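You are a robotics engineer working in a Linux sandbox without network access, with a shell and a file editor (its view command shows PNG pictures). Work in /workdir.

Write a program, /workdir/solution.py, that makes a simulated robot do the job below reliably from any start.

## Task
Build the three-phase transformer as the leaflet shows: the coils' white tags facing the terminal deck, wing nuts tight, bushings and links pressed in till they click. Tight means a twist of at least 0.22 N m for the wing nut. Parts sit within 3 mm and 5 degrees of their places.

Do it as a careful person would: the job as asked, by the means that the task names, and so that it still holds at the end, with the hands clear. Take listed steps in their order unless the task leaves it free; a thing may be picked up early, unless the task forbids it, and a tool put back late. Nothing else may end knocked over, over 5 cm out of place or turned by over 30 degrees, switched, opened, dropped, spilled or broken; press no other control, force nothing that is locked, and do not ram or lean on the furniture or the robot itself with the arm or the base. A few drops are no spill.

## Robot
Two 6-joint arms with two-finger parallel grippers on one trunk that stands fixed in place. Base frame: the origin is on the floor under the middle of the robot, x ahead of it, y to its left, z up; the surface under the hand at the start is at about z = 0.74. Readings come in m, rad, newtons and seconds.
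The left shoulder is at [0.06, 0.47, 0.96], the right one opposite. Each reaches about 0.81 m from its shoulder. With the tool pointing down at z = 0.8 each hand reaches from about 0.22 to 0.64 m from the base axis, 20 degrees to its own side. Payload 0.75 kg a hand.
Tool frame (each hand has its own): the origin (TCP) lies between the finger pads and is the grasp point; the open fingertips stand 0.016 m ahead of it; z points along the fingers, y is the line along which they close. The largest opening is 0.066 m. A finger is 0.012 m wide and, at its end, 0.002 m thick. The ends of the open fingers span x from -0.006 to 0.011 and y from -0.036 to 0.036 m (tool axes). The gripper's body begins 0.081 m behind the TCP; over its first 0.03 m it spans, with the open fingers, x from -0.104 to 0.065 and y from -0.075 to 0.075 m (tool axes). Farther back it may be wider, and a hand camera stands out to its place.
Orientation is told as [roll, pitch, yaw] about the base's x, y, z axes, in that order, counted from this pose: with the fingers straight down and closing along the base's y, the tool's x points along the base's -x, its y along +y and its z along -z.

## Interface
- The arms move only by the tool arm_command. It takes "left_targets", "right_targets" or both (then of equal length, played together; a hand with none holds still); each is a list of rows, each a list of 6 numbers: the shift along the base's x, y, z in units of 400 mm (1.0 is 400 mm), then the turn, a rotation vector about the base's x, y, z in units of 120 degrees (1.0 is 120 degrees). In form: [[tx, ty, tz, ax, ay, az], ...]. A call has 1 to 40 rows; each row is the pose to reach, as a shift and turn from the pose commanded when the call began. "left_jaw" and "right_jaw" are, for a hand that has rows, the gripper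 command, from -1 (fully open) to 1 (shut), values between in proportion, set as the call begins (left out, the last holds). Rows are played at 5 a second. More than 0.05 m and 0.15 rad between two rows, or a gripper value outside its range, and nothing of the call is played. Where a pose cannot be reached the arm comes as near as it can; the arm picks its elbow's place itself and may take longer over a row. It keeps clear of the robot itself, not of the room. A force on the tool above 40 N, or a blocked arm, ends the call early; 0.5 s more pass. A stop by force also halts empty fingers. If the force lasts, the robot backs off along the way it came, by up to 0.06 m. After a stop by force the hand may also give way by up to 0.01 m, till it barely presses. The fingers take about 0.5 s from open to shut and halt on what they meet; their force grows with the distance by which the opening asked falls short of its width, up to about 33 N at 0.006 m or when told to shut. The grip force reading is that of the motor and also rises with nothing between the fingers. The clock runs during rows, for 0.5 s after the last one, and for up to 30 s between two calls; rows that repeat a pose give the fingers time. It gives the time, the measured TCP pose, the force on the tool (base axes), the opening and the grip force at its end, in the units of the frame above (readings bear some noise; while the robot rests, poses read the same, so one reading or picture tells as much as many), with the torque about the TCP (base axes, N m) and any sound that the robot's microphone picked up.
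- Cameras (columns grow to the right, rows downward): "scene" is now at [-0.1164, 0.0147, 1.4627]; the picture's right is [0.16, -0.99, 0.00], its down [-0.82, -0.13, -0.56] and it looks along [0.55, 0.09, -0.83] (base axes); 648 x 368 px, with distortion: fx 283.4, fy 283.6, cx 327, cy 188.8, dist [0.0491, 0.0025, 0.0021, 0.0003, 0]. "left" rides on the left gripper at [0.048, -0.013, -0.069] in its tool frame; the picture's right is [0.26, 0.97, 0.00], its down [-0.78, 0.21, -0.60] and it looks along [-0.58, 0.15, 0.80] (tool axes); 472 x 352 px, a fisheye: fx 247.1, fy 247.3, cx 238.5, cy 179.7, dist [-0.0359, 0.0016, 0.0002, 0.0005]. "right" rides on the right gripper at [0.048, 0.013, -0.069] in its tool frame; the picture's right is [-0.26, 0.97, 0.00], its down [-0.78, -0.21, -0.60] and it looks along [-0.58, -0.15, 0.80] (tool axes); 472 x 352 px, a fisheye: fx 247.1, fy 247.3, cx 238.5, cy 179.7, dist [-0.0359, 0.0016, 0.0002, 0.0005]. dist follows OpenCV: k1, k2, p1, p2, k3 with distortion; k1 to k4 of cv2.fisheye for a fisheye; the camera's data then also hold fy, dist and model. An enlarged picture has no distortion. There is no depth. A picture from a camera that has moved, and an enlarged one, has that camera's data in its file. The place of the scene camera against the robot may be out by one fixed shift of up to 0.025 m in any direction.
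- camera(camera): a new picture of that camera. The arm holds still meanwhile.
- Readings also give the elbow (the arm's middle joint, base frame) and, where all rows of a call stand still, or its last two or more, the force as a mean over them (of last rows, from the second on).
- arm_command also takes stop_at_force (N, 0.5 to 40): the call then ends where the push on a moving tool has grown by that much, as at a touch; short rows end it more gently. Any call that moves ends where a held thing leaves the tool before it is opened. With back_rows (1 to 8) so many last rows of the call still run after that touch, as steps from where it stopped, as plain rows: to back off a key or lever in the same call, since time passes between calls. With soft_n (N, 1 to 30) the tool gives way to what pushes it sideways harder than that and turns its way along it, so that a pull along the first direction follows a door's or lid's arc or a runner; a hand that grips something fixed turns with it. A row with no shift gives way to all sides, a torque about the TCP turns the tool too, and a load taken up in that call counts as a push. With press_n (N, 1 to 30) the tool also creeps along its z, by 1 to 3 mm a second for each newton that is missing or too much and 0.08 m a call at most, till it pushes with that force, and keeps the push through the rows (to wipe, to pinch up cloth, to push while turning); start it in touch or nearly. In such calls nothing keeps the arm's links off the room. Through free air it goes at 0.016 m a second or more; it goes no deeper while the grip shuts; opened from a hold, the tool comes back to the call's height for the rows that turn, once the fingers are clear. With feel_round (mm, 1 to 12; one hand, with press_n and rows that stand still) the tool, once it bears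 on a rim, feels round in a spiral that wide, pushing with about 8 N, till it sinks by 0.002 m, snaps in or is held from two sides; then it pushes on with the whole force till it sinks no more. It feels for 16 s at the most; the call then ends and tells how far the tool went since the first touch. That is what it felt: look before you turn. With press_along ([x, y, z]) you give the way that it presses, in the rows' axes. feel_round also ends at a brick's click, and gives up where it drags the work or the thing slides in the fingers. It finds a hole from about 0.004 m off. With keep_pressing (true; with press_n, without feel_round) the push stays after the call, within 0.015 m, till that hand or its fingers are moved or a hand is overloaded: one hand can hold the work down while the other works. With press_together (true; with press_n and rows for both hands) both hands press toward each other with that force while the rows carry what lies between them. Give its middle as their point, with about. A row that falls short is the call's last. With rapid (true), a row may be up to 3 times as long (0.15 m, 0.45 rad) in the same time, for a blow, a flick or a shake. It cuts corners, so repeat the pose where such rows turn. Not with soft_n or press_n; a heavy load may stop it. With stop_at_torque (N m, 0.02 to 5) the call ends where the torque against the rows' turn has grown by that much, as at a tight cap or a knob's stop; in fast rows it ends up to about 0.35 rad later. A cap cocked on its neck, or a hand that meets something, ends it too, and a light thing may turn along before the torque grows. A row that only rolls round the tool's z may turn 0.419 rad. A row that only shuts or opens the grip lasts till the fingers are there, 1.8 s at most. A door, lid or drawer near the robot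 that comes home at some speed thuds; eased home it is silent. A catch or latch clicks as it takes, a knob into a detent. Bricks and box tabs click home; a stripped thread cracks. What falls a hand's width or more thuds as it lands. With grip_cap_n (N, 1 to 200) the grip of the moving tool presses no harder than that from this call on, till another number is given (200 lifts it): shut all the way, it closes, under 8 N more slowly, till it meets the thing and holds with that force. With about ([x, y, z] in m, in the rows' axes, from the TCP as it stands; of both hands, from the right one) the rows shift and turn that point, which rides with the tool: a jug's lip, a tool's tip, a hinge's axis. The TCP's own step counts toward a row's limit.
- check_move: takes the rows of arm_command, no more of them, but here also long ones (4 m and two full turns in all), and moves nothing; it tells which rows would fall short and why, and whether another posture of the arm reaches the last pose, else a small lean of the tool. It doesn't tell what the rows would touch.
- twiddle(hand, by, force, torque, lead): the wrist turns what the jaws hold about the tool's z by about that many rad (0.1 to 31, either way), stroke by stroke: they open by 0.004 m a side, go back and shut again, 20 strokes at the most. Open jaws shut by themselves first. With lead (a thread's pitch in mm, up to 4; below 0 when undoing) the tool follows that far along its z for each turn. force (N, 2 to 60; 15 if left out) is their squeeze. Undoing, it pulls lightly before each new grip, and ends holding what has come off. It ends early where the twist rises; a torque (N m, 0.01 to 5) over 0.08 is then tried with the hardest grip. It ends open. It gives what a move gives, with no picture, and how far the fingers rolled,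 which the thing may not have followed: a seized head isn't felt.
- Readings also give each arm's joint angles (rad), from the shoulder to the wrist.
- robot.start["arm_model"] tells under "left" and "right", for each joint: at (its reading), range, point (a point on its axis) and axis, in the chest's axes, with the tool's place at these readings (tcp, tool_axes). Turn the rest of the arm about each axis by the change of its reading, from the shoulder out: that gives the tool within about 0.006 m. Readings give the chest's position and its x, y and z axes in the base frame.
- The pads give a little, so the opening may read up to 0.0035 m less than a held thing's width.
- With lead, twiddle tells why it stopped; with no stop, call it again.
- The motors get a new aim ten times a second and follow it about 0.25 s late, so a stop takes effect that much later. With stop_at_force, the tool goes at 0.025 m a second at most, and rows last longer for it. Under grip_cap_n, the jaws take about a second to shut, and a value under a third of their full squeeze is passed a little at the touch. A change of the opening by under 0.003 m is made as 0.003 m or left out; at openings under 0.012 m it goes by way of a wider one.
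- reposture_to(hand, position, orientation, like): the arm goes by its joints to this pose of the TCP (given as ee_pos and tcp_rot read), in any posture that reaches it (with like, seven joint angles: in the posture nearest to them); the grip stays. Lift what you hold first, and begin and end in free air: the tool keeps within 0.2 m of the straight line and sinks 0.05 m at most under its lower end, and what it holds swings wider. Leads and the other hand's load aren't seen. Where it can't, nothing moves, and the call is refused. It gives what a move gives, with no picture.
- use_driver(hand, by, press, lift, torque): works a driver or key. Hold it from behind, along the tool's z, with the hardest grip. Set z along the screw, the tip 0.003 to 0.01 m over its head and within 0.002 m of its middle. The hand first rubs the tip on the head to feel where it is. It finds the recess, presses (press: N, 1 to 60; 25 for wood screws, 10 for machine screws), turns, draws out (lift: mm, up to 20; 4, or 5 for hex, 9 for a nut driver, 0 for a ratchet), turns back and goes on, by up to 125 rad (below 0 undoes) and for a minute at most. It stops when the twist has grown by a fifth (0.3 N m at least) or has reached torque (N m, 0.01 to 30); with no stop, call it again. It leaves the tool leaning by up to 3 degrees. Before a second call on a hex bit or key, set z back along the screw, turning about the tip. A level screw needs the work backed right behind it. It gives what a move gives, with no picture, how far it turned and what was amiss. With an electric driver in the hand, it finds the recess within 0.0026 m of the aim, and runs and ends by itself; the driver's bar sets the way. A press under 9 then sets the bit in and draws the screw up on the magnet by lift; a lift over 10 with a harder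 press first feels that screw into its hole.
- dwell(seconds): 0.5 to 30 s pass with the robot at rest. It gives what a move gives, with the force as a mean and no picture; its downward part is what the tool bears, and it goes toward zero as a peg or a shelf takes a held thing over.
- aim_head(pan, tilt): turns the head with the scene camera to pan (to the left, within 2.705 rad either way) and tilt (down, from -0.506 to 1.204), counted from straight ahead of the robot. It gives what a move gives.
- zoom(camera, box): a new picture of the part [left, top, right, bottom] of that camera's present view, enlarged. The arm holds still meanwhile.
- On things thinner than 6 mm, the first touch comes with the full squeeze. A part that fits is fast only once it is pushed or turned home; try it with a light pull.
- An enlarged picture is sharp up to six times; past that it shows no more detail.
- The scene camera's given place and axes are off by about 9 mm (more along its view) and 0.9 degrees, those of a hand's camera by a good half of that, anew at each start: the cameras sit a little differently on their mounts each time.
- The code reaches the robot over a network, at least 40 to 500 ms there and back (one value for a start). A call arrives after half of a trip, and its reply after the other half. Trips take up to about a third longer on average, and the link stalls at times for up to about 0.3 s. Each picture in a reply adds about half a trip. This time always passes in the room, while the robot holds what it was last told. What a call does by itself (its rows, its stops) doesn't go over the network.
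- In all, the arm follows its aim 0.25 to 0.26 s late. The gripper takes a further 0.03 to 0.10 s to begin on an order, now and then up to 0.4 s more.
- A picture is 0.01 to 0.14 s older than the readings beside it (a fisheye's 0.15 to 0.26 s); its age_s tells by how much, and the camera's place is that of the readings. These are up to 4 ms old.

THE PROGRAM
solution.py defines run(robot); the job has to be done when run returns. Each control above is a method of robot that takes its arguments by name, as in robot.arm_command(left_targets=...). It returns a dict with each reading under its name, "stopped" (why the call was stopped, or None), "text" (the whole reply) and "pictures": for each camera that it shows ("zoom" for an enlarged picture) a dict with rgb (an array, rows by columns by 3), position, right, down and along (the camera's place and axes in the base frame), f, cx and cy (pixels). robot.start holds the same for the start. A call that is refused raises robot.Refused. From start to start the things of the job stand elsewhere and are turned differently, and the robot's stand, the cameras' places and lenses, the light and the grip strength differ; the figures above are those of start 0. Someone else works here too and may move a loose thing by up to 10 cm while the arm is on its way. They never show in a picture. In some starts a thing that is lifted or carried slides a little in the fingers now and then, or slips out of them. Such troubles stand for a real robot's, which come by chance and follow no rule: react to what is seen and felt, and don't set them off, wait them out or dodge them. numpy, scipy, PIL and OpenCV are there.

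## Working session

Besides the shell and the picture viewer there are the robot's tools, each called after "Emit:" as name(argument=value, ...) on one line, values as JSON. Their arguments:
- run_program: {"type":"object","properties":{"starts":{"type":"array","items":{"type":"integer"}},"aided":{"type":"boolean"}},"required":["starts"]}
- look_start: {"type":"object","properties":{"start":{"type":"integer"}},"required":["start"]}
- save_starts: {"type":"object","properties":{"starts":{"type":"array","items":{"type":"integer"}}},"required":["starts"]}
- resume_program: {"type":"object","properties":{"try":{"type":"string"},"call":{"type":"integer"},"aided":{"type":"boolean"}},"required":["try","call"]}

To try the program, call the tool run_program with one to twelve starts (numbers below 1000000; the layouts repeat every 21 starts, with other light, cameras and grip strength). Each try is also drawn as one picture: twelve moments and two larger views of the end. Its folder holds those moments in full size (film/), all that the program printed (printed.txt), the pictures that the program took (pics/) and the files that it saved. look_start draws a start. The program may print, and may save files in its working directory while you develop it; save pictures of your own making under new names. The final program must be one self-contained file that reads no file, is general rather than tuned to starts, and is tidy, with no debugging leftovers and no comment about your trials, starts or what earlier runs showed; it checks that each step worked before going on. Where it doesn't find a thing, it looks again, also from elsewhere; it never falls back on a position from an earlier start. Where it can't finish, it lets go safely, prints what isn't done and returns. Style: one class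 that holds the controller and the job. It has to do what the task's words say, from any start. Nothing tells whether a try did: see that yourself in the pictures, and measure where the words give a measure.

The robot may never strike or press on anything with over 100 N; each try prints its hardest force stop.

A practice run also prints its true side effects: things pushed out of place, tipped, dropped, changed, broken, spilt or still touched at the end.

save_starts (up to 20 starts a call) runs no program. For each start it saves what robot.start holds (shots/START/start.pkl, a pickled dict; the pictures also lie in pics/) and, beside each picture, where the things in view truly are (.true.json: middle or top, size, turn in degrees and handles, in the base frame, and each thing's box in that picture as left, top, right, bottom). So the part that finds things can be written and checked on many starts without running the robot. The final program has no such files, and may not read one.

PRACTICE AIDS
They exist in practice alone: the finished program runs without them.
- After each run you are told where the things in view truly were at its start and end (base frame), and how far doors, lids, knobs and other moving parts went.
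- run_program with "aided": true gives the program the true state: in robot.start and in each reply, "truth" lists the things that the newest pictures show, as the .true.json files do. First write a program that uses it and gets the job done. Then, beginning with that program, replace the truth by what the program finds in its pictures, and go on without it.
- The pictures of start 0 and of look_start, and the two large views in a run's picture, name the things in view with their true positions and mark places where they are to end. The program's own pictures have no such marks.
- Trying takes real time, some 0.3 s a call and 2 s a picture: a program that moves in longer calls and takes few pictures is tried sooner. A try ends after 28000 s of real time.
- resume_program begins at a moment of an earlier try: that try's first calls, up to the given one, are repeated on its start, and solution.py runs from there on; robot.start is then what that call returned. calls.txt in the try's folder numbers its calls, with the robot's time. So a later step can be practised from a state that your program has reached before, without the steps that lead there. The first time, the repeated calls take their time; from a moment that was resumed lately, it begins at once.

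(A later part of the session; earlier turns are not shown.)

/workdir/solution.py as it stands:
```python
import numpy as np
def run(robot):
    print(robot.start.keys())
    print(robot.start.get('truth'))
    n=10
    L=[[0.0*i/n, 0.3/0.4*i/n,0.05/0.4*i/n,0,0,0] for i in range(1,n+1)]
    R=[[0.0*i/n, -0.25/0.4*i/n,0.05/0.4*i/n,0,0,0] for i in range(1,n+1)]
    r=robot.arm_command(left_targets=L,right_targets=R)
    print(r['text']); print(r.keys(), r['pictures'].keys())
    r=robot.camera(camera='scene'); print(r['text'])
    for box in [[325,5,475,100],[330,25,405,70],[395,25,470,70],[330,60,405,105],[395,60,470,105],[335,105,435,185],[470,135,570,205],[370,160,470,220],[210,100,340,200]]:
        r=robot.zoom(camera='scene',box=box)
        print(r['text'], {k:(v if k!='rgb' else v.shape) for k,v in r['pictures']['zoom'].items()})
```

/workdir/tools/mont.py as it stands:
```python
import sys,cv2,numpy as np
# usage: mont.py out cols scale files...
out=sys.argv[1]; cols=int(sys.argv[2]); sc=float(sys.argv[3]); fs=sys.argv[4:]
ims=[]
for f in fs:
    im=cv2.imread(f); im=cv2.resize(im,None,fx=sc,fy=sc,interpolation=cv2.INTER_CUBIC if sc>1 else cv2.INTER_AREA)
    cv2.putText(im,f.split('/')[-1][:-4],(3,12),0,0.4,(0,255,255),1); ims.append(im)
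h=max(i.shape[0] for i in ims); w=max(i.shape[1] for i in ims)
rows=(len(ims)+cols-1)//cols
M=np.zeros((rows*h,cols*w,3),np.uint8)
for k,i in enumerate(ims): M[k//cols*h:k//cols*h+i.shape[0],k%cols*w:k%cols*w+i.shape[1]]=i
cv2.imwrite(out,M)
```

View /workdir/v/b.png

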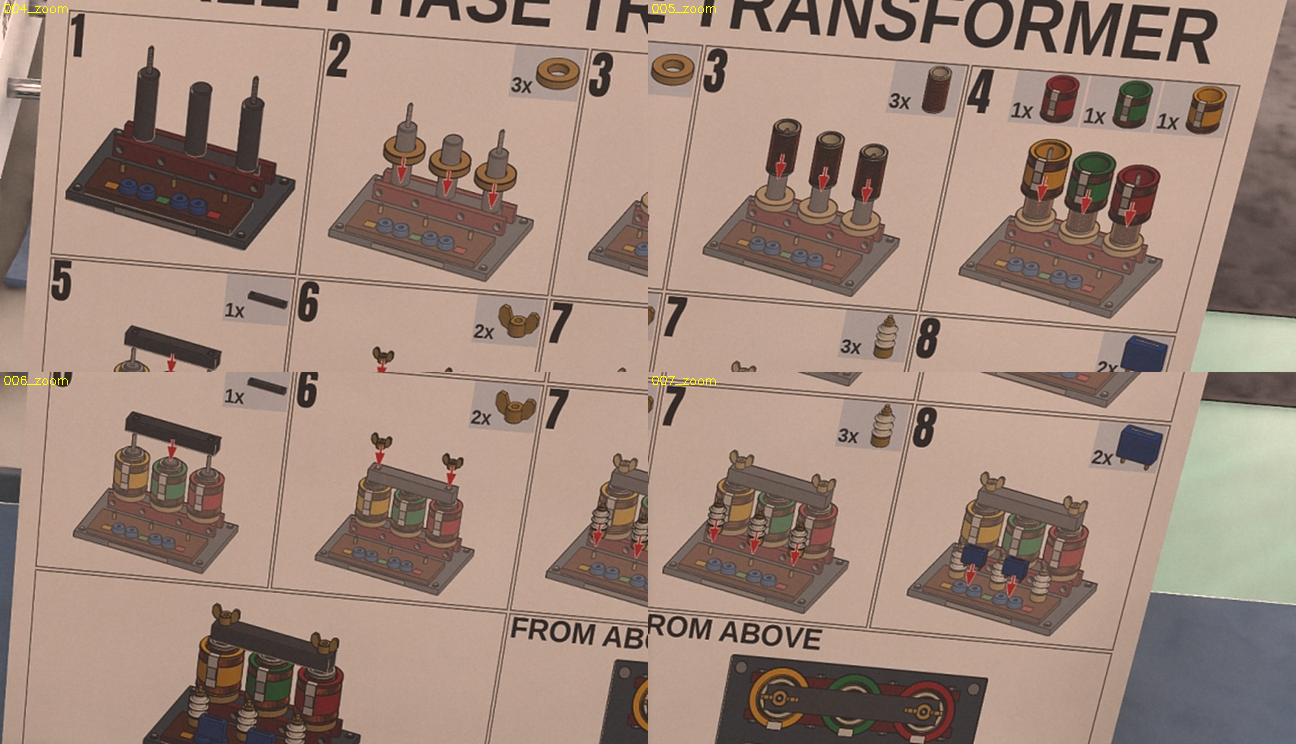

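View /workdir/v/c.png

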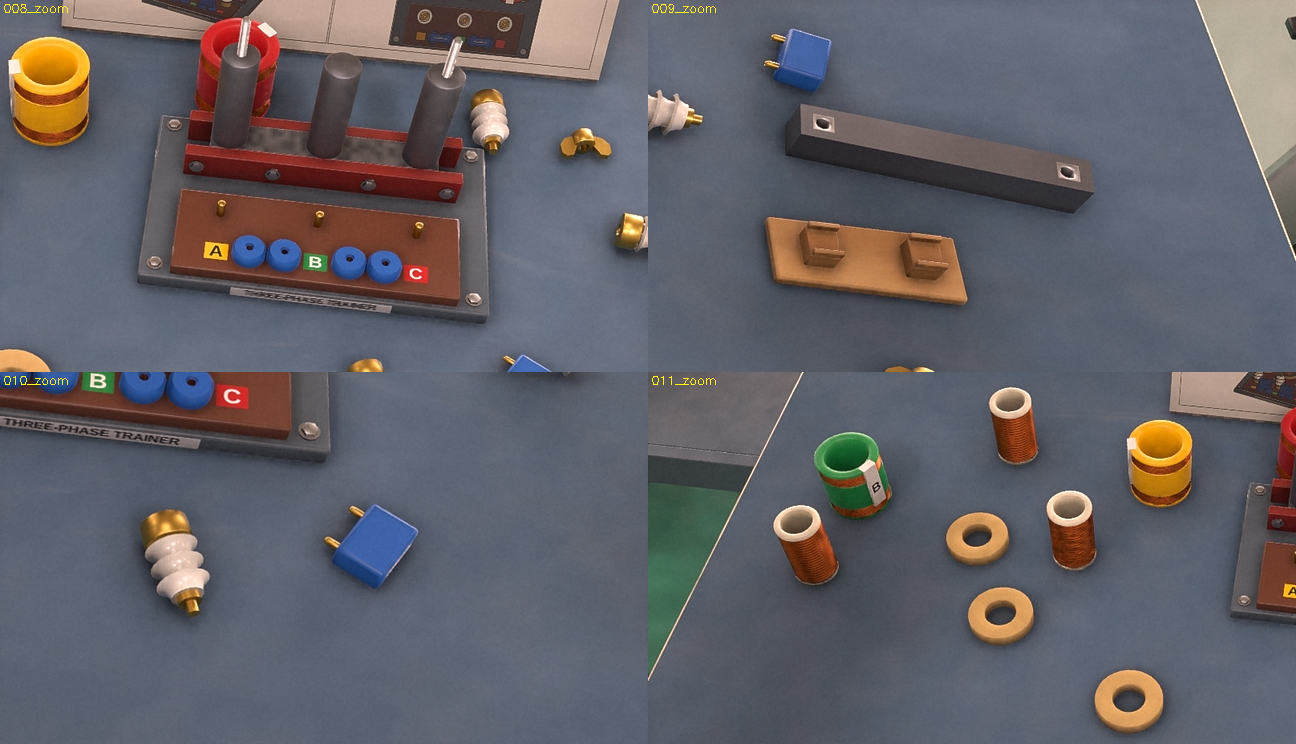

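```bash
cd /workdir; python3 - <<'E'
import json,pickle,cv2,numpy as np
ims=[]
for s in range(10):
    d=json.load(open(f'shots/{s}/pics/000_scene.true.json'))
    print(s,len(d['things']),'; '.join(f"{t['name'].split()[0][:3]}{t['name'].split()[-1][:3]} {t['centre'][0]:.2f},{t['centre'][1]:.2f},{t['centre'][2]:.3f} y{t['yaw']:.0f} t{t['tilt']}" for t in d['things']))
    p=pickle.load(open(f'shots/{s}/start.pkl','rb'))
    ims.append(p['pictures']['scene']['rgb'][:250,:,::-1])
    print('   ',p['left_ee_pos'],p['right_ee_pos'],p['head pan, tilt'],p['pictures']['scene']['position'],p['pictures']['scene']['f'],p['pictures']['left']['f'],p['pictures']['left']['rgb'].shape,p['chest position'])
cv2.imwrite('v/a.png',np.vstack([np.hstack(ims[i:i+2]) for i in range(0,10,2)]))
E
```

```text
0 16 endrin 0.42,0.24,0.745 y22 t0; inncoi 0.50,0.19,0.772 y63 t0; yelcoi 0.60,0.12,0.768 y-165 t0; endrin 0.35,0.11,0.745 y70 t0; inncoi 0.62,0.27,0.772 y170 t0; grecoi 0.54,0.40,0.768 y-27 t0; endrin 0.51,0.28,0.745 y-84 t0; inncoi 0.45,0.41,0.772 y-179 t0; redcoi 0.64,-0.01,0.768 y44 t0; topyok 0.53,-0.48,0.750 y83 t0; plubus 0.63,-0.20,0.753 y-85 t90; plubus 0.54,-0.32,0.753 y82 t90; plubus 0.37,-0.12,0.753 y18 t90; winnut 0.62,-0.27,0.748 y-82 t90; stalin 0.60,-0.41,0.747 y-17 t90; winnut 0.36,-0.44,0.748 y-126 t90
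    [0.2764, 0.0843, 1.0643] [0.298, -0.1898, 1.0948] [0.161, 0.981] [-0.1164  0.0147  1.4627] 283.4 247.1 (352, 472, 3) [0.0001, -0.0001, 0.96]
1 16 endrin 0.53,0.27,0.745 y-31 t0; inncoi 0.57,-0.36,0.772 y-69 t0; yelcoi 0.66,0.18,0.768 y-170 t0; endrin 0.55,0.03,0.745 y-59 t0; inncoi 0.31,0.02,0.772 y87 t0; grecoi 0.57,0.16,0.768 y177 t0; endrin 0.43,0.27,0.745 y-109 t0; inncoi 0.64,0.01,0.772 y13 t0; redcoi 0.45,0.01,0.768 y-149 t0; topyok 0.58,-0.49,0.750 y-128 t0; plubus 0.34,-0.36,0.753 y45 t90; plubus 0.47,-0.37,0.753 y168 t90; plubus 0.35,-0.46,0.753 y69 t90; winnut 0.29,-0.14,0.748 y-51 t90; stalin 0.42,-0.61,0.747 y-121 t90; winnut 0.64,-0.33,0.748 y-96 t90
    [0.3435, 0.079, 1.036] [0.3004, -0.1866, 1.0841] [-0.108, 1.07] [-0.1242 -0.0089  1.455 ] 244.4 247.1 (352, 472, 3) [0.0, 0.0, 0.9602]
2 16 endrin 0.25,0.41,0.745 y14 t0; inncoi 0.51,0.62,0.772 y136 t0; yelcoi 0.76,0.41,0.768 y-120 t0; endrin 0.31,0.28,0.745 y43 t0; inncoi 0.41,0.14,0.772 y143 t0; grecoi 0.59,0.44,0.768 y127 t0; endrin 0.36,0.51,0.745 y-23 t0; inncoi 0.55,0.56,0.772 y-4 t0; redcoi 0.49,0.30,0.768 y40 t0; topyok 0.63,-0.09,0.750 y-98 t0; plubus 0.32,0.20,0.753 y-167 t90; plubus 0.58,-0.35,0.753 y-163 t90; plubus 0.29,-0.21,0.753 y-140 t90; winnut 0.44,-0.04,0.748 y96 t90; stalin 0.38,-0.22,0.747 y-137 t90; winnut 0.53,-0.13,0.748 y-43 t90
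    [0.405, 0.3038, 1.0467] [0.2885, -0.0021, 1.0137] [0.204, 0.813] [-0.1032  0.0215  1.4792] 304.2 247.1 (352, 472, 3) [-0.0, -0.0001, 0.9601]
3 16 endrin 0.37,0.12,0.745 y35 t0; inncoi 0.67,0.03,0.772 y35 t0; yelcoi 0.68,0.16,0.768 y-71 t0; endrin 0.54,0.37,0.745 y15 t0; inncoi 0.46,-0.14,0.772 y9 t0; grecoi 0.67,0.34,0.768 y-114 t0; endrin 0.44,0.22,0.745 y153 t0; inncoi 0.51,0.08,0.772 y7 t0; redcoi 0.53,0.20,0.768 y-109 t0; topyok 0.62,-0.46,0.750 y10 t0; plubus 0.42,-0.39,0.753 y173 t90; plubus 0.58,-0.55,0.753 y-85 t90; plubus 0.67,-0.32,0.753 y30 t90; winnut 0.37,-0.47,0.748 y-99 t90; stalin 0.54,-0.31,0.747 y-12 t90; winnut 0.42,-0.06,0.748 y-144 t90
    [0.2702, 0.1015, 1.063] [0.3205, -0.1476, 1.0151] [-0.072, 0.707] [-0.0938 -0.0082  1.4912] 259.3 247.1 (352, 472, 3) [-0.0001, -0.0, 0.9599]
4 16 endrin 0.44,0.09,0.745 y-150 t0; inncoi 0.45,-0.08,0.772 y79 t0; yelcoi 0.67,0.22,0.768 y-146 t0; endrin 0.32,0.12,0.745 y127 t0; inncoi 0.45,0.33,0.772 y-89 t0; grecoi 0.59,0.45,0.768 y-163 t0; endrin 0.57,0.24,0.745 y-138 t0; inncoi 0.53,0.15,0.772 y-151 t0; redcoi 0.45,-0.00,0.768 y103 t0; topyok 0.69,-0.22,0.750 y100 t0; plubus 0.53,-0.26,0.753 y136 t90; plubus 0.55,-0.50,0.753 y86 t90; plubus 0.47,-0.18,0.753 y-65 t90; winnut 0.61,-0.32,0.748 y-141 t90; stalin 0.46,-0.44,0.747 y19 t90; winnut 0.40,-0.31,0.748 y117 t90
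    [0.3411, 0.0905, 1.0146] [0.3124, -0.1647, 1.0886] [0.086, 0.759] [-0.0975  0.0094  1.4851] 249.3 247.1 (352, 472, 3) [-0.0001, -0.0002, 0.96]
5 16 endrin 0.30,0.33,0.745 y130 t0; inncoi 0.42,0.01,0.772 y5 t0; yelcoi 0.71,0.25,0.768 y18 t0; endrin 0.59,0.27,0.745 y-119 t0; inncoi 0.58,0.16,0.772 y54 t0; grecoi 0.46,0.16,0.768 y-140 t0; endrin 0.52,0.46,0.745 y-20 t0; inncoi 0.69,0.36,0.772 y-63 t0; redcoi 0.35,-0.01,0.768 y84 t0; topyok 0.28,-0.47,0.750 y46 t0; plubus 0.43,-0.09,0.753 y56 t90; plubus 0.41,-0.21,0.753 y-149 t90; plubus 0.33,-0.12,0.753 y119 t90; winnut 0.54,-0.41,0.748 y-152 t90; stalin 0.61,-0.28,0.747 y-109 t90; winnut 0.51,-0.21,0.748 y-34 t90
    [0.3056, 0.1786, 1.0877] [0.3395, -0.093, 1.0147] [-0.218, 1.047] [-0.1235 -0.0186  1.4568] 229.8 247.1 (352, 472, 3) [0.0, 0.0001, 0.9599]
6 16 endrin 0.49,0.28,0.745 y-78 t0; inncoi 0.45,0.20,0.772 y-80 t0; yelcoi 0.58,0.33,0.768 y9 t0; endrin 0.35,0.21,0.745 y-120 t0; inncoi 0.69,0.48,0.772 y-142 t0; grecoi 0.77,0.32,0.768 y-158 t0; endrin 0.22,0.29,0.745 y-96 t0; inncoi 0.47,0.43,0.772 y119 t0; redcoi 0.37,-0.02,0.768 y92 t0; topyok 0.64,-0.14,0.750 y95 t0; plubus 0.61,0.18,0.753 y176 t90; plubus 0.51,-0.24,0.753 y-117 t90; plubus 0.50,-0.16,0.753 y104 t90; winnut 0.37,0.06,0.748 y142 t90; stalin 0.36,-0.24,0.747 y-14 t90; winnut 0.67,-0.27,0.748 y-26 t90
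    [0.326, 0.136, 1.0482] [0.3205, -0.1471, 1.0153] [-0.154, 1.1] [-0.1276 -0.0123  1.4525] 240.6 247.1 (352, 472, 3) [-0.0001, 0.0, 0.96]
7 16 endrin 0.38,-0.06,0.745 y6 t0; inncoi 0.60,0.24,0.772 y-8 t0; yelcoi 0.45,0.16,0.768 y-38 t0; endrin 0.50,0.28,0.745 y-51 t0; inncoi 0.52,0.17,0.772 y-4 t0; grecoi 0.61,0.39,0.768 y24 t0; endrin 0.32,0.35,0.745 y-88 t0; inncoi 0.35,0.19,0.772 y-96 t0; redcoi 0.60,0.13,0.768 y52 t0; topyok 0.69,-0.39,0.750 y70 t0; plubus 0.60,-0.26,0.753 y3 t90; plubus 0.46,-0.26,0.753 y47 t90; plubus 0.30,-0.33,0.753 y-147 t90; winnut 0.33,0.04,0.748 y-21 t90; stalin 0.55,-0.47,0.747 y-116 t90; winnut 0.40,-0.22,0.748 y-106 t90
    [0.2813, 0.0638, 1.0517] [0.3429, -0.2377, 1.0545] [-0.269, 1.056] [-0.1253 -0.0224  1.4561] 229.6 247.1 (352, 472, 3) [-0.0002, -0.0001, 0.96]
8 16 endrin 0.53,0.27,0.745 y-25 t0; inncoi 0.60,0.36,0.772 y-166 t0; yelcoi 0.39,0.13,0.768 y34 t0; endrin 0.63,0.17,0.745 y-54 t0; inncoi 0.34,0.29,0.772 y168 t0; grecoi 0.74,0.41,0.768 y-174 t0; endrin 0.28,0.38,0.745 y90 t0; inncoi 0.38,0.22,0.772 y30 t0; redcoi 0.64,0.27,0.768 y-115 t0; topyok 0.73,-0.29,0.750 y123 t0; plubus 0.60,-0.33,0.753 y25 t90; plubus 0.38,-0.00,0.753 y-149 t90; plubus 0.61,-0.40,0.753 y-141 t90; winnut 0.51,-0.16,0.748 y-91 t90; stalin 0.63,-0.06,0.747 y73 t90; winnut 0.46,-0.23,0.748 y122 t90
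    [0.3311, 0.7102, 1.0081] [0.3276, -0.1305, 1.0155] [-0.134, 0.799] [-0.1009 -0.0143  1.4808] 273.3 247.1 (352, 472, 3) [-0.0001, 0.0, 0.9599]
9 16 endrin 0.48,0.22,0.745 y46 t0; inncoi 0.48,-0.15,0.772 y170 t0; yelcoi 0.64,0.29,0.768 y-57 t0; endrin 0.37,0.25,0.745 y74 t0; inncoi 0.59,0.47,0.772 y-163 t0; grecoi 0.67,0.45,0.768 y47 t0; endrin 0.36,0.36,0.745 y17 t0; inncoi 0.39,0.17,0.772 y-79 t0; redcoi 0.53,0.32,0.768 y-120 t0; topyok 0.69,-0.34,0.750 y-1 t0; plubus 0.37,-0.01,0.753 y-174 t90; plubus 0.55,-0.39,0.753 y3 t90; plubus 0.68,-0.28,0.753 y-87 t90; winnut 0.38,0.10,0.748 y72 t90; stalin 0.31,-0.38,0.747 y167 t90; winnut 0.51,-0.23,0.748 y174 t90
    [0.3253, 0.1379, 1.0368] [0.3731, -0.1863, 1.0156] [-0.08, 0.997] [-0.1169 -0.0072  1.4613] 309.6 247.1 (352, 472, 3) [-0.0001, -0.0001, 0.96]
```

View /workdir/v/a.png

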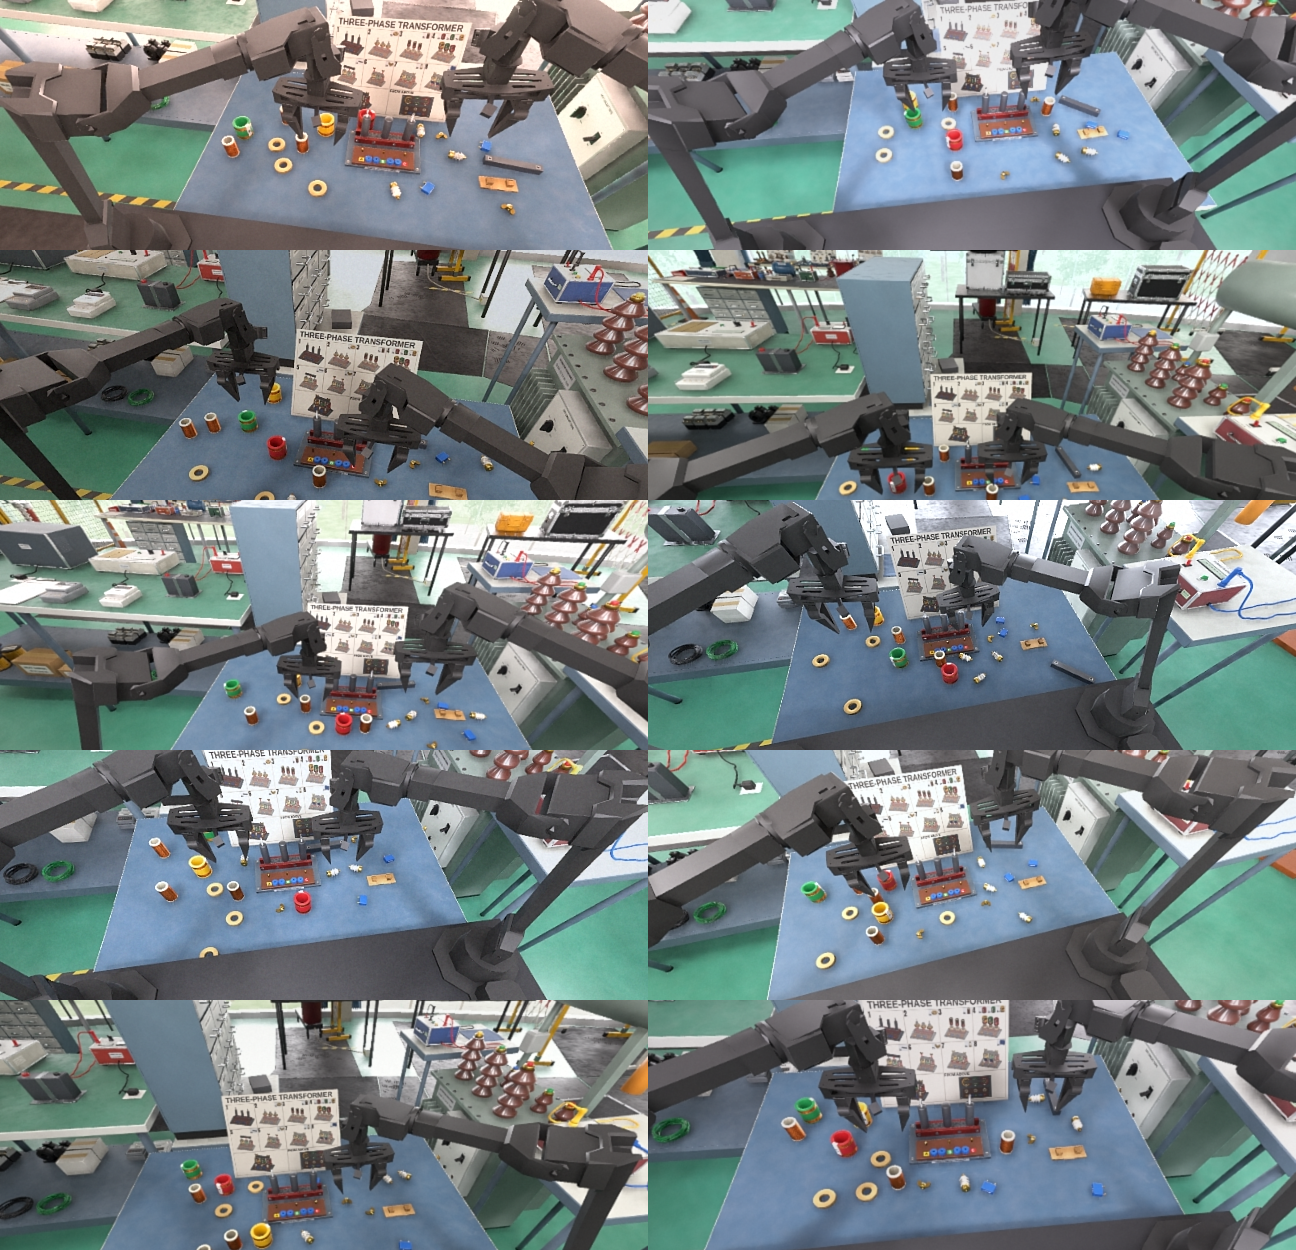

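```bash
cd /workdir; cat > tools/mini.py <<'E'
import numpy as np, pickle, time
from scipy.spatial.transform import Rotation as Rot
R0=np.diag([-1.,1,-1])
def rpy2R(r): return Rot.from_euler('xyz',r).as_matrix()@R0
def R2rpy(R): return Rot.from_matrix(R@R0.T).as_euler('xyz')
def rv(R): return Rot.from_matrix(R).as_rotvec()
def ev(v): return Rot.from_rotvec(v).as_matrix()
def tool(yaw=0,tilt=0,roll=0):
    # tilt>0: fingers point forward (camera low)
    return ev([0,0,np.radians(yaw)])@ev([0,-np.radians(tilt),0])@ev([np.radians(roll),0,0])@R0
class Mini:
    def __init__(s,robot):
        s.r=robot; s.last=robot.start; s.log=[]; s.n=0
    def call(s,name,**k):
        t=time.time()
        r=getattr(s.r,name)(**k); s.n+=1
        if 'left_ee_pos' in r: s.last=r
        s.log.append(dict(n=s.n,name=name,args=k,real=time.time()-t,reply={a:b for a,b in r.items() if a!='pictures'}))
        return r
    def pose(s,h): return np.array(s.last[h+'_ee_pos']),rpy2R(s.last[h+'_tcp_rot'])
    def rel(s,h,dp,dr=(0,0,0),step=0.04,astep=0.12,hold=1,**k):
        dp=np.array(dp,float); dr=np.array(dr,float)
        n=max(1,int(np.ceil(max(np.linalg.norm(dp)/step,np.linalg.norm(dr)/astep))))
        fs=[i/n for i in range(1,n+1)]+[1]*hold
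        rows=[list(dp*f/0.4)+list(dr*f/np.radians(120)) for f in fs]
        return s.call('arm_command',**{h+'_targets':rows},**k)
    def go(s,h,p,R=None,it=1,**k):
        for _ in range(it):
            p0,Rc=s.pose(h)
            r=s.rel(h,np.array(p)-p0,rv((Rc if R is None else R)@Rc.T),**k)
        return r
    def jaw(s,h,v,**k): return s.call('arm_command',**{h+'_targets':[[0]*6]*2,h+'_jaw':v},**k)
    def save(s): pickle.dump(s.log,open('log.pkl','wb'))
E
cat tools/mini.py > solution.py; cat >> solution.py <<'E'
def run(robot):
    import os; print(os.getcwd(), os.cpu_count())
    m=Mini(robot)
    m.go('left',[0.3,0.4,1.05],tool())
    B=np.array([0.53,-0.085,0.77])
    h='right'
    def view(target,yaw,tilt,dist,boxes):
        R=tool(yaw,tilt)
        camoff=np.array([0.048,0.013,-0.069]); al=np.array([-0.58,-0.15,0.80])
        p=np.array(target)-R@(al*dist)-R@camoff
        r=m.go(h,p,R,it=2)
        print(m.n,p.round(3),r[h+'_ee_pos'],np.degrees(rv(R@m.pose(h)[1].T)).round(1),r['stopped'])
        m.call('camera',camera=h)
        for b in boxes: m.call('zoom',camera=h,box=b)
    c=[[118,60,358,240]]
    view(B,0,0,0.30,c)
    view(B,0,-20,0.30,c)
    view(B,0,25,0.28,c)
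    view(B,50,0,0.30,c)
    view(B,95,10,0.30,c)
    view(B,-40,0,0.30,c)
    m.save()
    print([(l['name'],round(l['real'],2)) for l in m.log])
E
```

```text
(no output)
```

Emit:
run_program(starts=[0])

```text
start 0: the program ran to its end; ended at 26 s after 25 calls; force stops 0; side effects: none; picture: runs/004_start0/film.png
truly, at the start (base frame, m): end ring middle [0.421, 0.236, 0.745], turned 22.0 degrees; inner coil middle [0.503, 0.188, 0.772], turned 63.0 degrees; yellow outer coil middle [0.601, 0.123, 0.768], turned -165.0 degrees; end ring middle [0.351, 0.111, 0.745], turned 70.0 degrees; inner coil middle [0.625, 0.268, 0.772], turned 170.0 degrees; green outer coil middle [0.544, 0.402, 0.768], turned -27.0 degrees; end ring middle [0.505, 0.278, 0.745], turned -84.0 degrees; inner coil middle [0.452, 0.415, 0.772], turned -179.0 degrees; red outer coil middle [0.641, -0.012, 0.768], turned 44.0 degrees; top yoke middle [0.526, -0.48, 0.75], turned 83.0 degrees; plug-in bushing middle [0.629, -0.204, 0.753], turned -85.0 degrees; plug-in bushing middle [0.537, -0.317, 0.753], turned 82.0 degrees; plug-in bushing middle [0.37, -0.125, 0.753], turned 18.0 degrees; wing nut middle [0.623, -0.274, 0.748], turned -82.0 degrees; star link middle [0.598, -0.411, 0.747], turned -17.0 degrees; wing nut middle [0.362, -0.442, 0.748], turned -126.0 degrees
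truly, at the end (base frame, m): end ring middle [0.421, 0.236, 0.745], turned 22.0 degrees; inner coil middle [0.503, 0.188, 0.772], turned 63.0 degrees; yellow outer coil middle [0.601, 0.123, 0.768], turned -165.0 degrees; end ring middle [0.351, 0.111, 0.745], turned 70.0 degrees; inner coil middle [0.625, 0.268, 0.772], turned 170.0 degrees; green outer coil middle [0.544, 0.402, 0.768], turned -27.0 degrees; end ring middle [0.505, 0.278, 0.745], turned -84.0 degrees; inner coil middle [0.452, 0.415, 0.772], turned -179.0 degrees; red outer coil middle [0.641, -0.012, 0.768], turned 44.0 degrees; top yoke middle [0.526, -0.48, 0.75], turned 83.0 degrees; plug-in bushing middle [0.629, -0.204, 0.753], turned -85.0 degrees; plug-in bushing middle [0.537, -0.317, 0.753], turned 82.0 degrees; plug-in bushing middle [0.37, -0.125, 0.753], turned 18.0 degrees; wing nut middle [0.623, -0.274, 0.748], turned -82.0 degrees; star link middle [0.598, -0.411, 0.747], turned -17.0 degrees; wing nut middle [0.362, -0.442, 0.748], turned -126.0 degrees
/workdir/runs/004_start0 2
3 [ 0.404 -0.053  0.941] [0.4032, -0.0524, 0.9407] [-0.  -0.1  0.1] None
7 [ 0.47  -0.053  0.974] [0.4298, -0.0529, 0.952] [ 0.2 12.7  0.4] None
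11 [ 0.361 -0.056  0.862] [0.3587, -0.0563, 0.8596] [ 0.4 -0.1 -0.2] None
15 [ 0.424 -0.161  0.941] [0.4248, -0.1597, 0.9435] [-0.1 -0.2 -0. ] None
19 [ 0.512 -0.241  0.917] [0.5114, -0.2404, 0.9165] [-0.  -0.3 -0.3] None
23 [0.454 0.021 0.941] [0.4714, -0.0493, 0.9327] [ -0.4   2.3 -36.7] None
[('arm_command', 1.33), ('arm_command', 1.11), ('arm_command', 0.59), ('camera', 1.25), ('zoom', 0.9), ('arm_command', 0.66), ('arm_command', 0.51), ('camera', 0.7), ('zoom', 0.67), ('arm_command', 1.16), ('arm_command', 0.79), ('camera', 1.15), ('zoom', 0.88), ('arm_command', 1.55), ('arm_command', 0.58), ('camera', 1.3), ('zoom', 0.88), ('arm_command', 1.32), ('arm_command', 0.65), ('camera', 1.19), ('zoom', 0.87), ('arm_command', 2.22), ('arm_command', 0.69), ('camera', 0.89), ('zoom', 0.86)]
```

```bash
cd /workdir; P=runs/004_start0/pics; ls $P; python3 tools/mont.py v/a.png 3 1 $P/0*_zoom.png; python3 tools/mont.py v/b.png 3 1 $P/00[48]_right.png $P/012_right.png; cat $P/005_zoom.json
```

```text
000_left.json
000_left.png
000_right.json
000_right.png
000_scene.json
000_scene.png
005_right.json
005_right.png
006_zoom.json
006_zoom.png
009_right.json
009_right.png
010_zoom.json
010_zoom.png
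014_right.json
014_right.png
015_zoom.json
015_zoom.png
019_right.json
019_right.png
020_zoom.json
020_zoom.png
023_right.json
023_right.png
024_zoom.json
024_zoom.png
028_right.json
028_right.png
029_zoom.json
029_zoom.png[ WARN:0@0.007] global loadsave.cpp:275 findDecoder imread_('runs/004_start0/pics/00[48]_right.png'): can't open/read file: check file path/integrity
Traceback (most recent call last):
  File "/workdir/tools/mont.py", line 6, in <module>
    im=cv2.imread(f); im=cv2.resize(im,None,fx=sc,fy=sc,interpolation=cv2.INTER_CUBIC if sc>1 else cv2.INTER_AREA)
                         ~~~~~~~~~~^^^^^^^^^^^^^^^^^^^^^^^^^^^^^^^^^^^^^^^^^^^^^^^^^^^^^^^^^^^^^^^^^^^^^^^^^^^^^^^
cv2.error: OpenCV(4.12.0) /io/opencv/modules/imgproc/src/resize.cpp:4208: error: (-215:Assertion failed) !ssize.empty() in function 'resize'

cat: runs/004_start0/pics/005_zoom.json: No such file or directory
```

View /workdir/v/a.png

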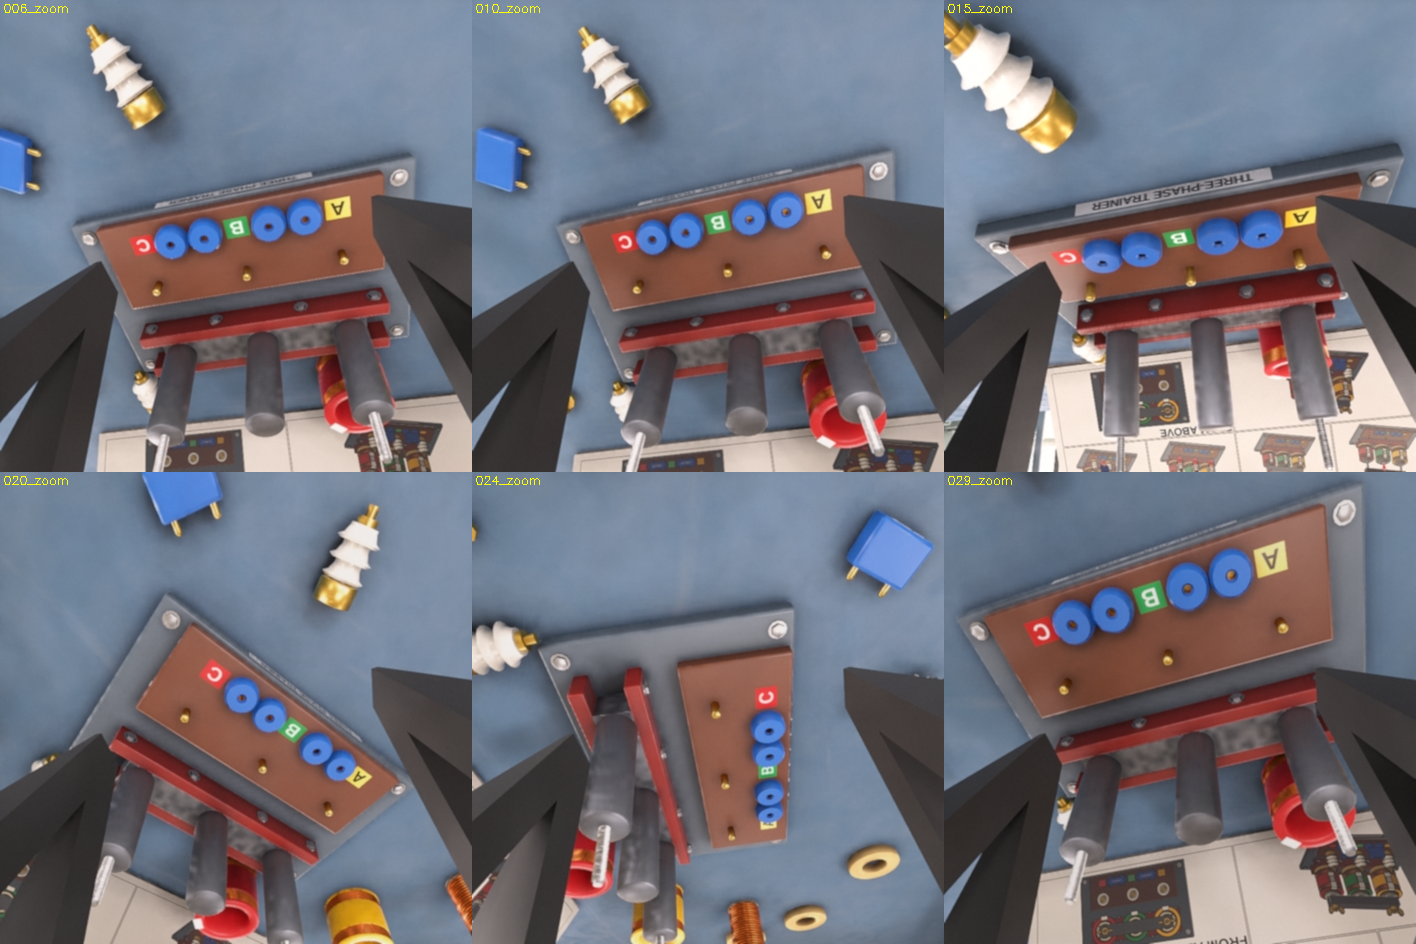

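View /workdir/v/b.png

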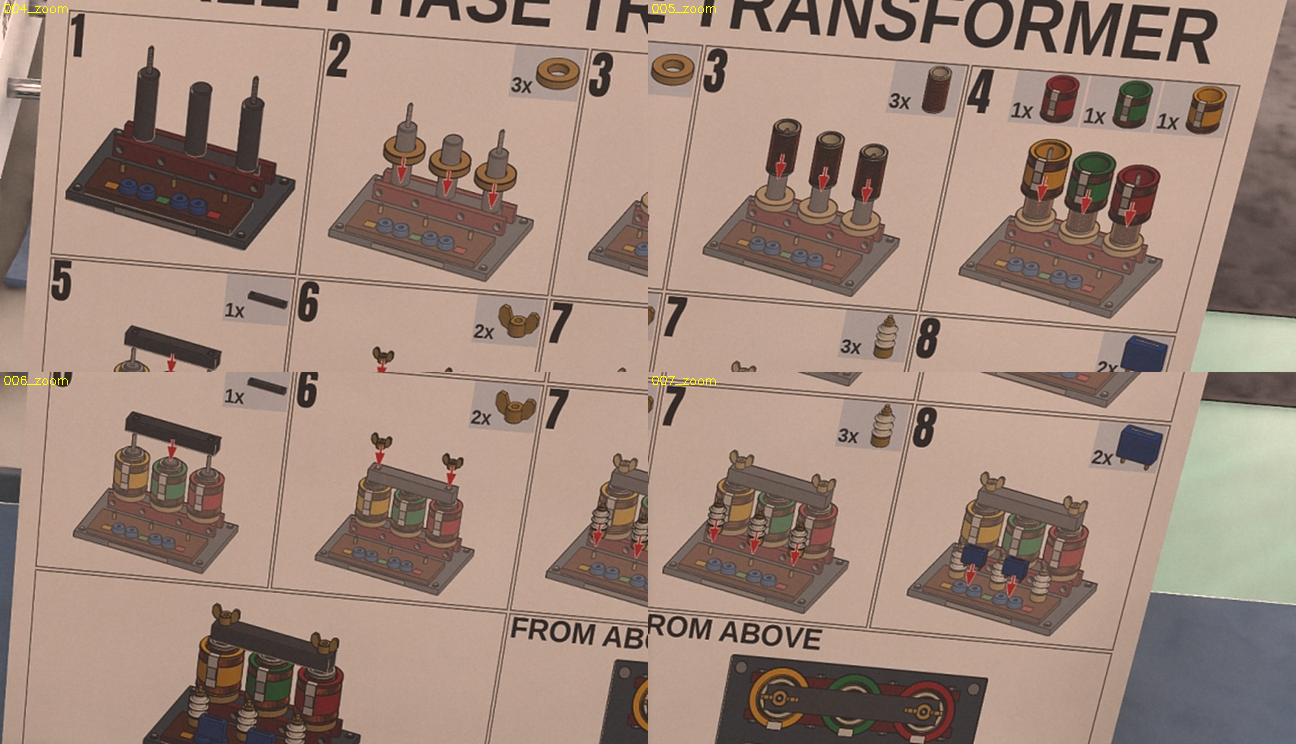

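```bash
cd /workdir; cat runs/004_start0/calls.txt | tr '\n' ';'; cat runs/004_start0/pics/006_zoom.json; python3 - <<'E'
import pickle
L=pickle.load(open('runs/004_start0/log.pkl','rb'))
for l in L:
    if l['n'] in (6,7,22,23,5): print(l['n'],len(l['args'].get('right_targets',[])),'\n'.join(x for x in l['reply']['text'].split('\n') if not x.startswith(('left','chest','head'))))
E
python3 tools/mont.py v/b.png 2 1.4 runs/004_start0/pics/005_right.png runs/004_start0/pics/014_right.png
```

```text
1 2.4 s arm_command;2 4.5 s arm_command;3 5.6 s arm_command;4 5.8 s camera;5 6.2 s zoom;6 7.4 s arm_command;7 8.3 s arm_command;8 8.5 s camera;9 8.8 s zoom;10 10.9 s arm_command;11 12.0 s arm_command;12 12.2 s camera;13 12.5 s zoom;14 15.3 s arm_command;15 16.4 s arm_command;16 16.6 s camera;17 16.9 s zoom;18 19.3 s arm_command;19 20.5 s arm_command;20 20.7 s camera;21 21.0 s zoom;22 24.8 s arm_command;23 25.7 s arm_command;24 25.9 s camera;25 26.2 s zoom;{"position": [0.3538, -0.0403, 1.0092], "right": [0.2548, 0.9669, 0.0001], "down": [0.7757, -0.2046, 0.597], "along": [0.5774, -0.152, -0.8022], "f": 397.4, "cx": 237.0, "cy": 298.9, "age_s": 0.213}5 0 1.61 times; it has an f, cx and cy of its own
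6 4 time: 7.4
right_ee_pos: [0.4302, -0.0535, 0.951]
right_tcp_rot: [-0.003, 0.127, -0.01]
right_ft_force: [-1.9, -2.6, -0.8]
right_torque: [0.02, -0.05, -0.01]
right_width: 0.0659
right_gripper_force: 0.1
right_joint angles: [0.812, 1.014, 0.0, 0.284, 0.098, 1.934, 0.852]
right_elbow: [0.257, -0.2632, 1.0678]
right hand out of reach, approached as far as the arm can: row 2 (row 2: the arm is stretched; short by 0.022 m and 0.105 rad)
right joints allow a turn about the tool's z of: [2.094, -3.84]
7 3 time: 8.3
right_ee_pos: [0.4298, -0.0529, 0.952]
right_tcp_rot: [-0.002, 0.127, -0.008]
right_ft_force: [-2.4, -2.3, 0.8]
right_torque: [0.05, -0.15, 0.01]
right_width: 0.0659
right_gripper_force: 0.0
right_joint angles: [0.813, 1.016, 0.0, 0.276, 0.098, 1.937, 0.852]
right_elbow: [0.257, -0.2619, 1.067]
right hand out of reach, approached as far as the arm can: row 1 (row 1: the arm is stretched; short by 0.023 m and 0.105 rad)
right joints allow a turn about the tool's z of: [2.094, -3.84]
22 21 time: 24.8
right_ee_pos: [0.471, -0.0512, 0.9304]
right_tcp_rot: [0.014, -0.028, -0.042]
right_ft_force: [-2.2, -1.8, 0.5]
right_torque: [0.07, -0.04, -0.01]
right_width: 0.0659
right_gripper_force: 0.1
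right_joint angles: [0.798, 1.051, 0.0, 0.276, -0.01, 1.787, 0.836]
right_elbow: [0.2619, -0.2621, 1.057]
right hand out of reach, approached as far as the arm can: row 15 (row 15: the arm is stretched; short by 0.007 m and 0.052 rad)
right joints allow a turn about the tool's z of: [2.094, -3.84]
23 7 time: 25.7
right_ee_pos: [0.4714, -0.0493, 0.9327]
right_tcp_rot: [0.021, -0.035, -0.058]
right_ft_force: [0.0, -0.6, 0.0]
right_torque: [0.02, 0.0, 0.01]
right_width: 0.0659
right_gripper_force: 0.2
right_joint angles: [0.801, 1.058, 0.0, 0.255, -0.012, 1.791, 0.853]
right_elbow: [0.262, -0.261, 1.0551]
right hand out of reach, approached as far as the arm can: row 1 (row 1: the arm is stretched; short by 0.011 m and 0.087 rad)
right joints allow a turn about the tool's z of: [2.094, -3.84]
```

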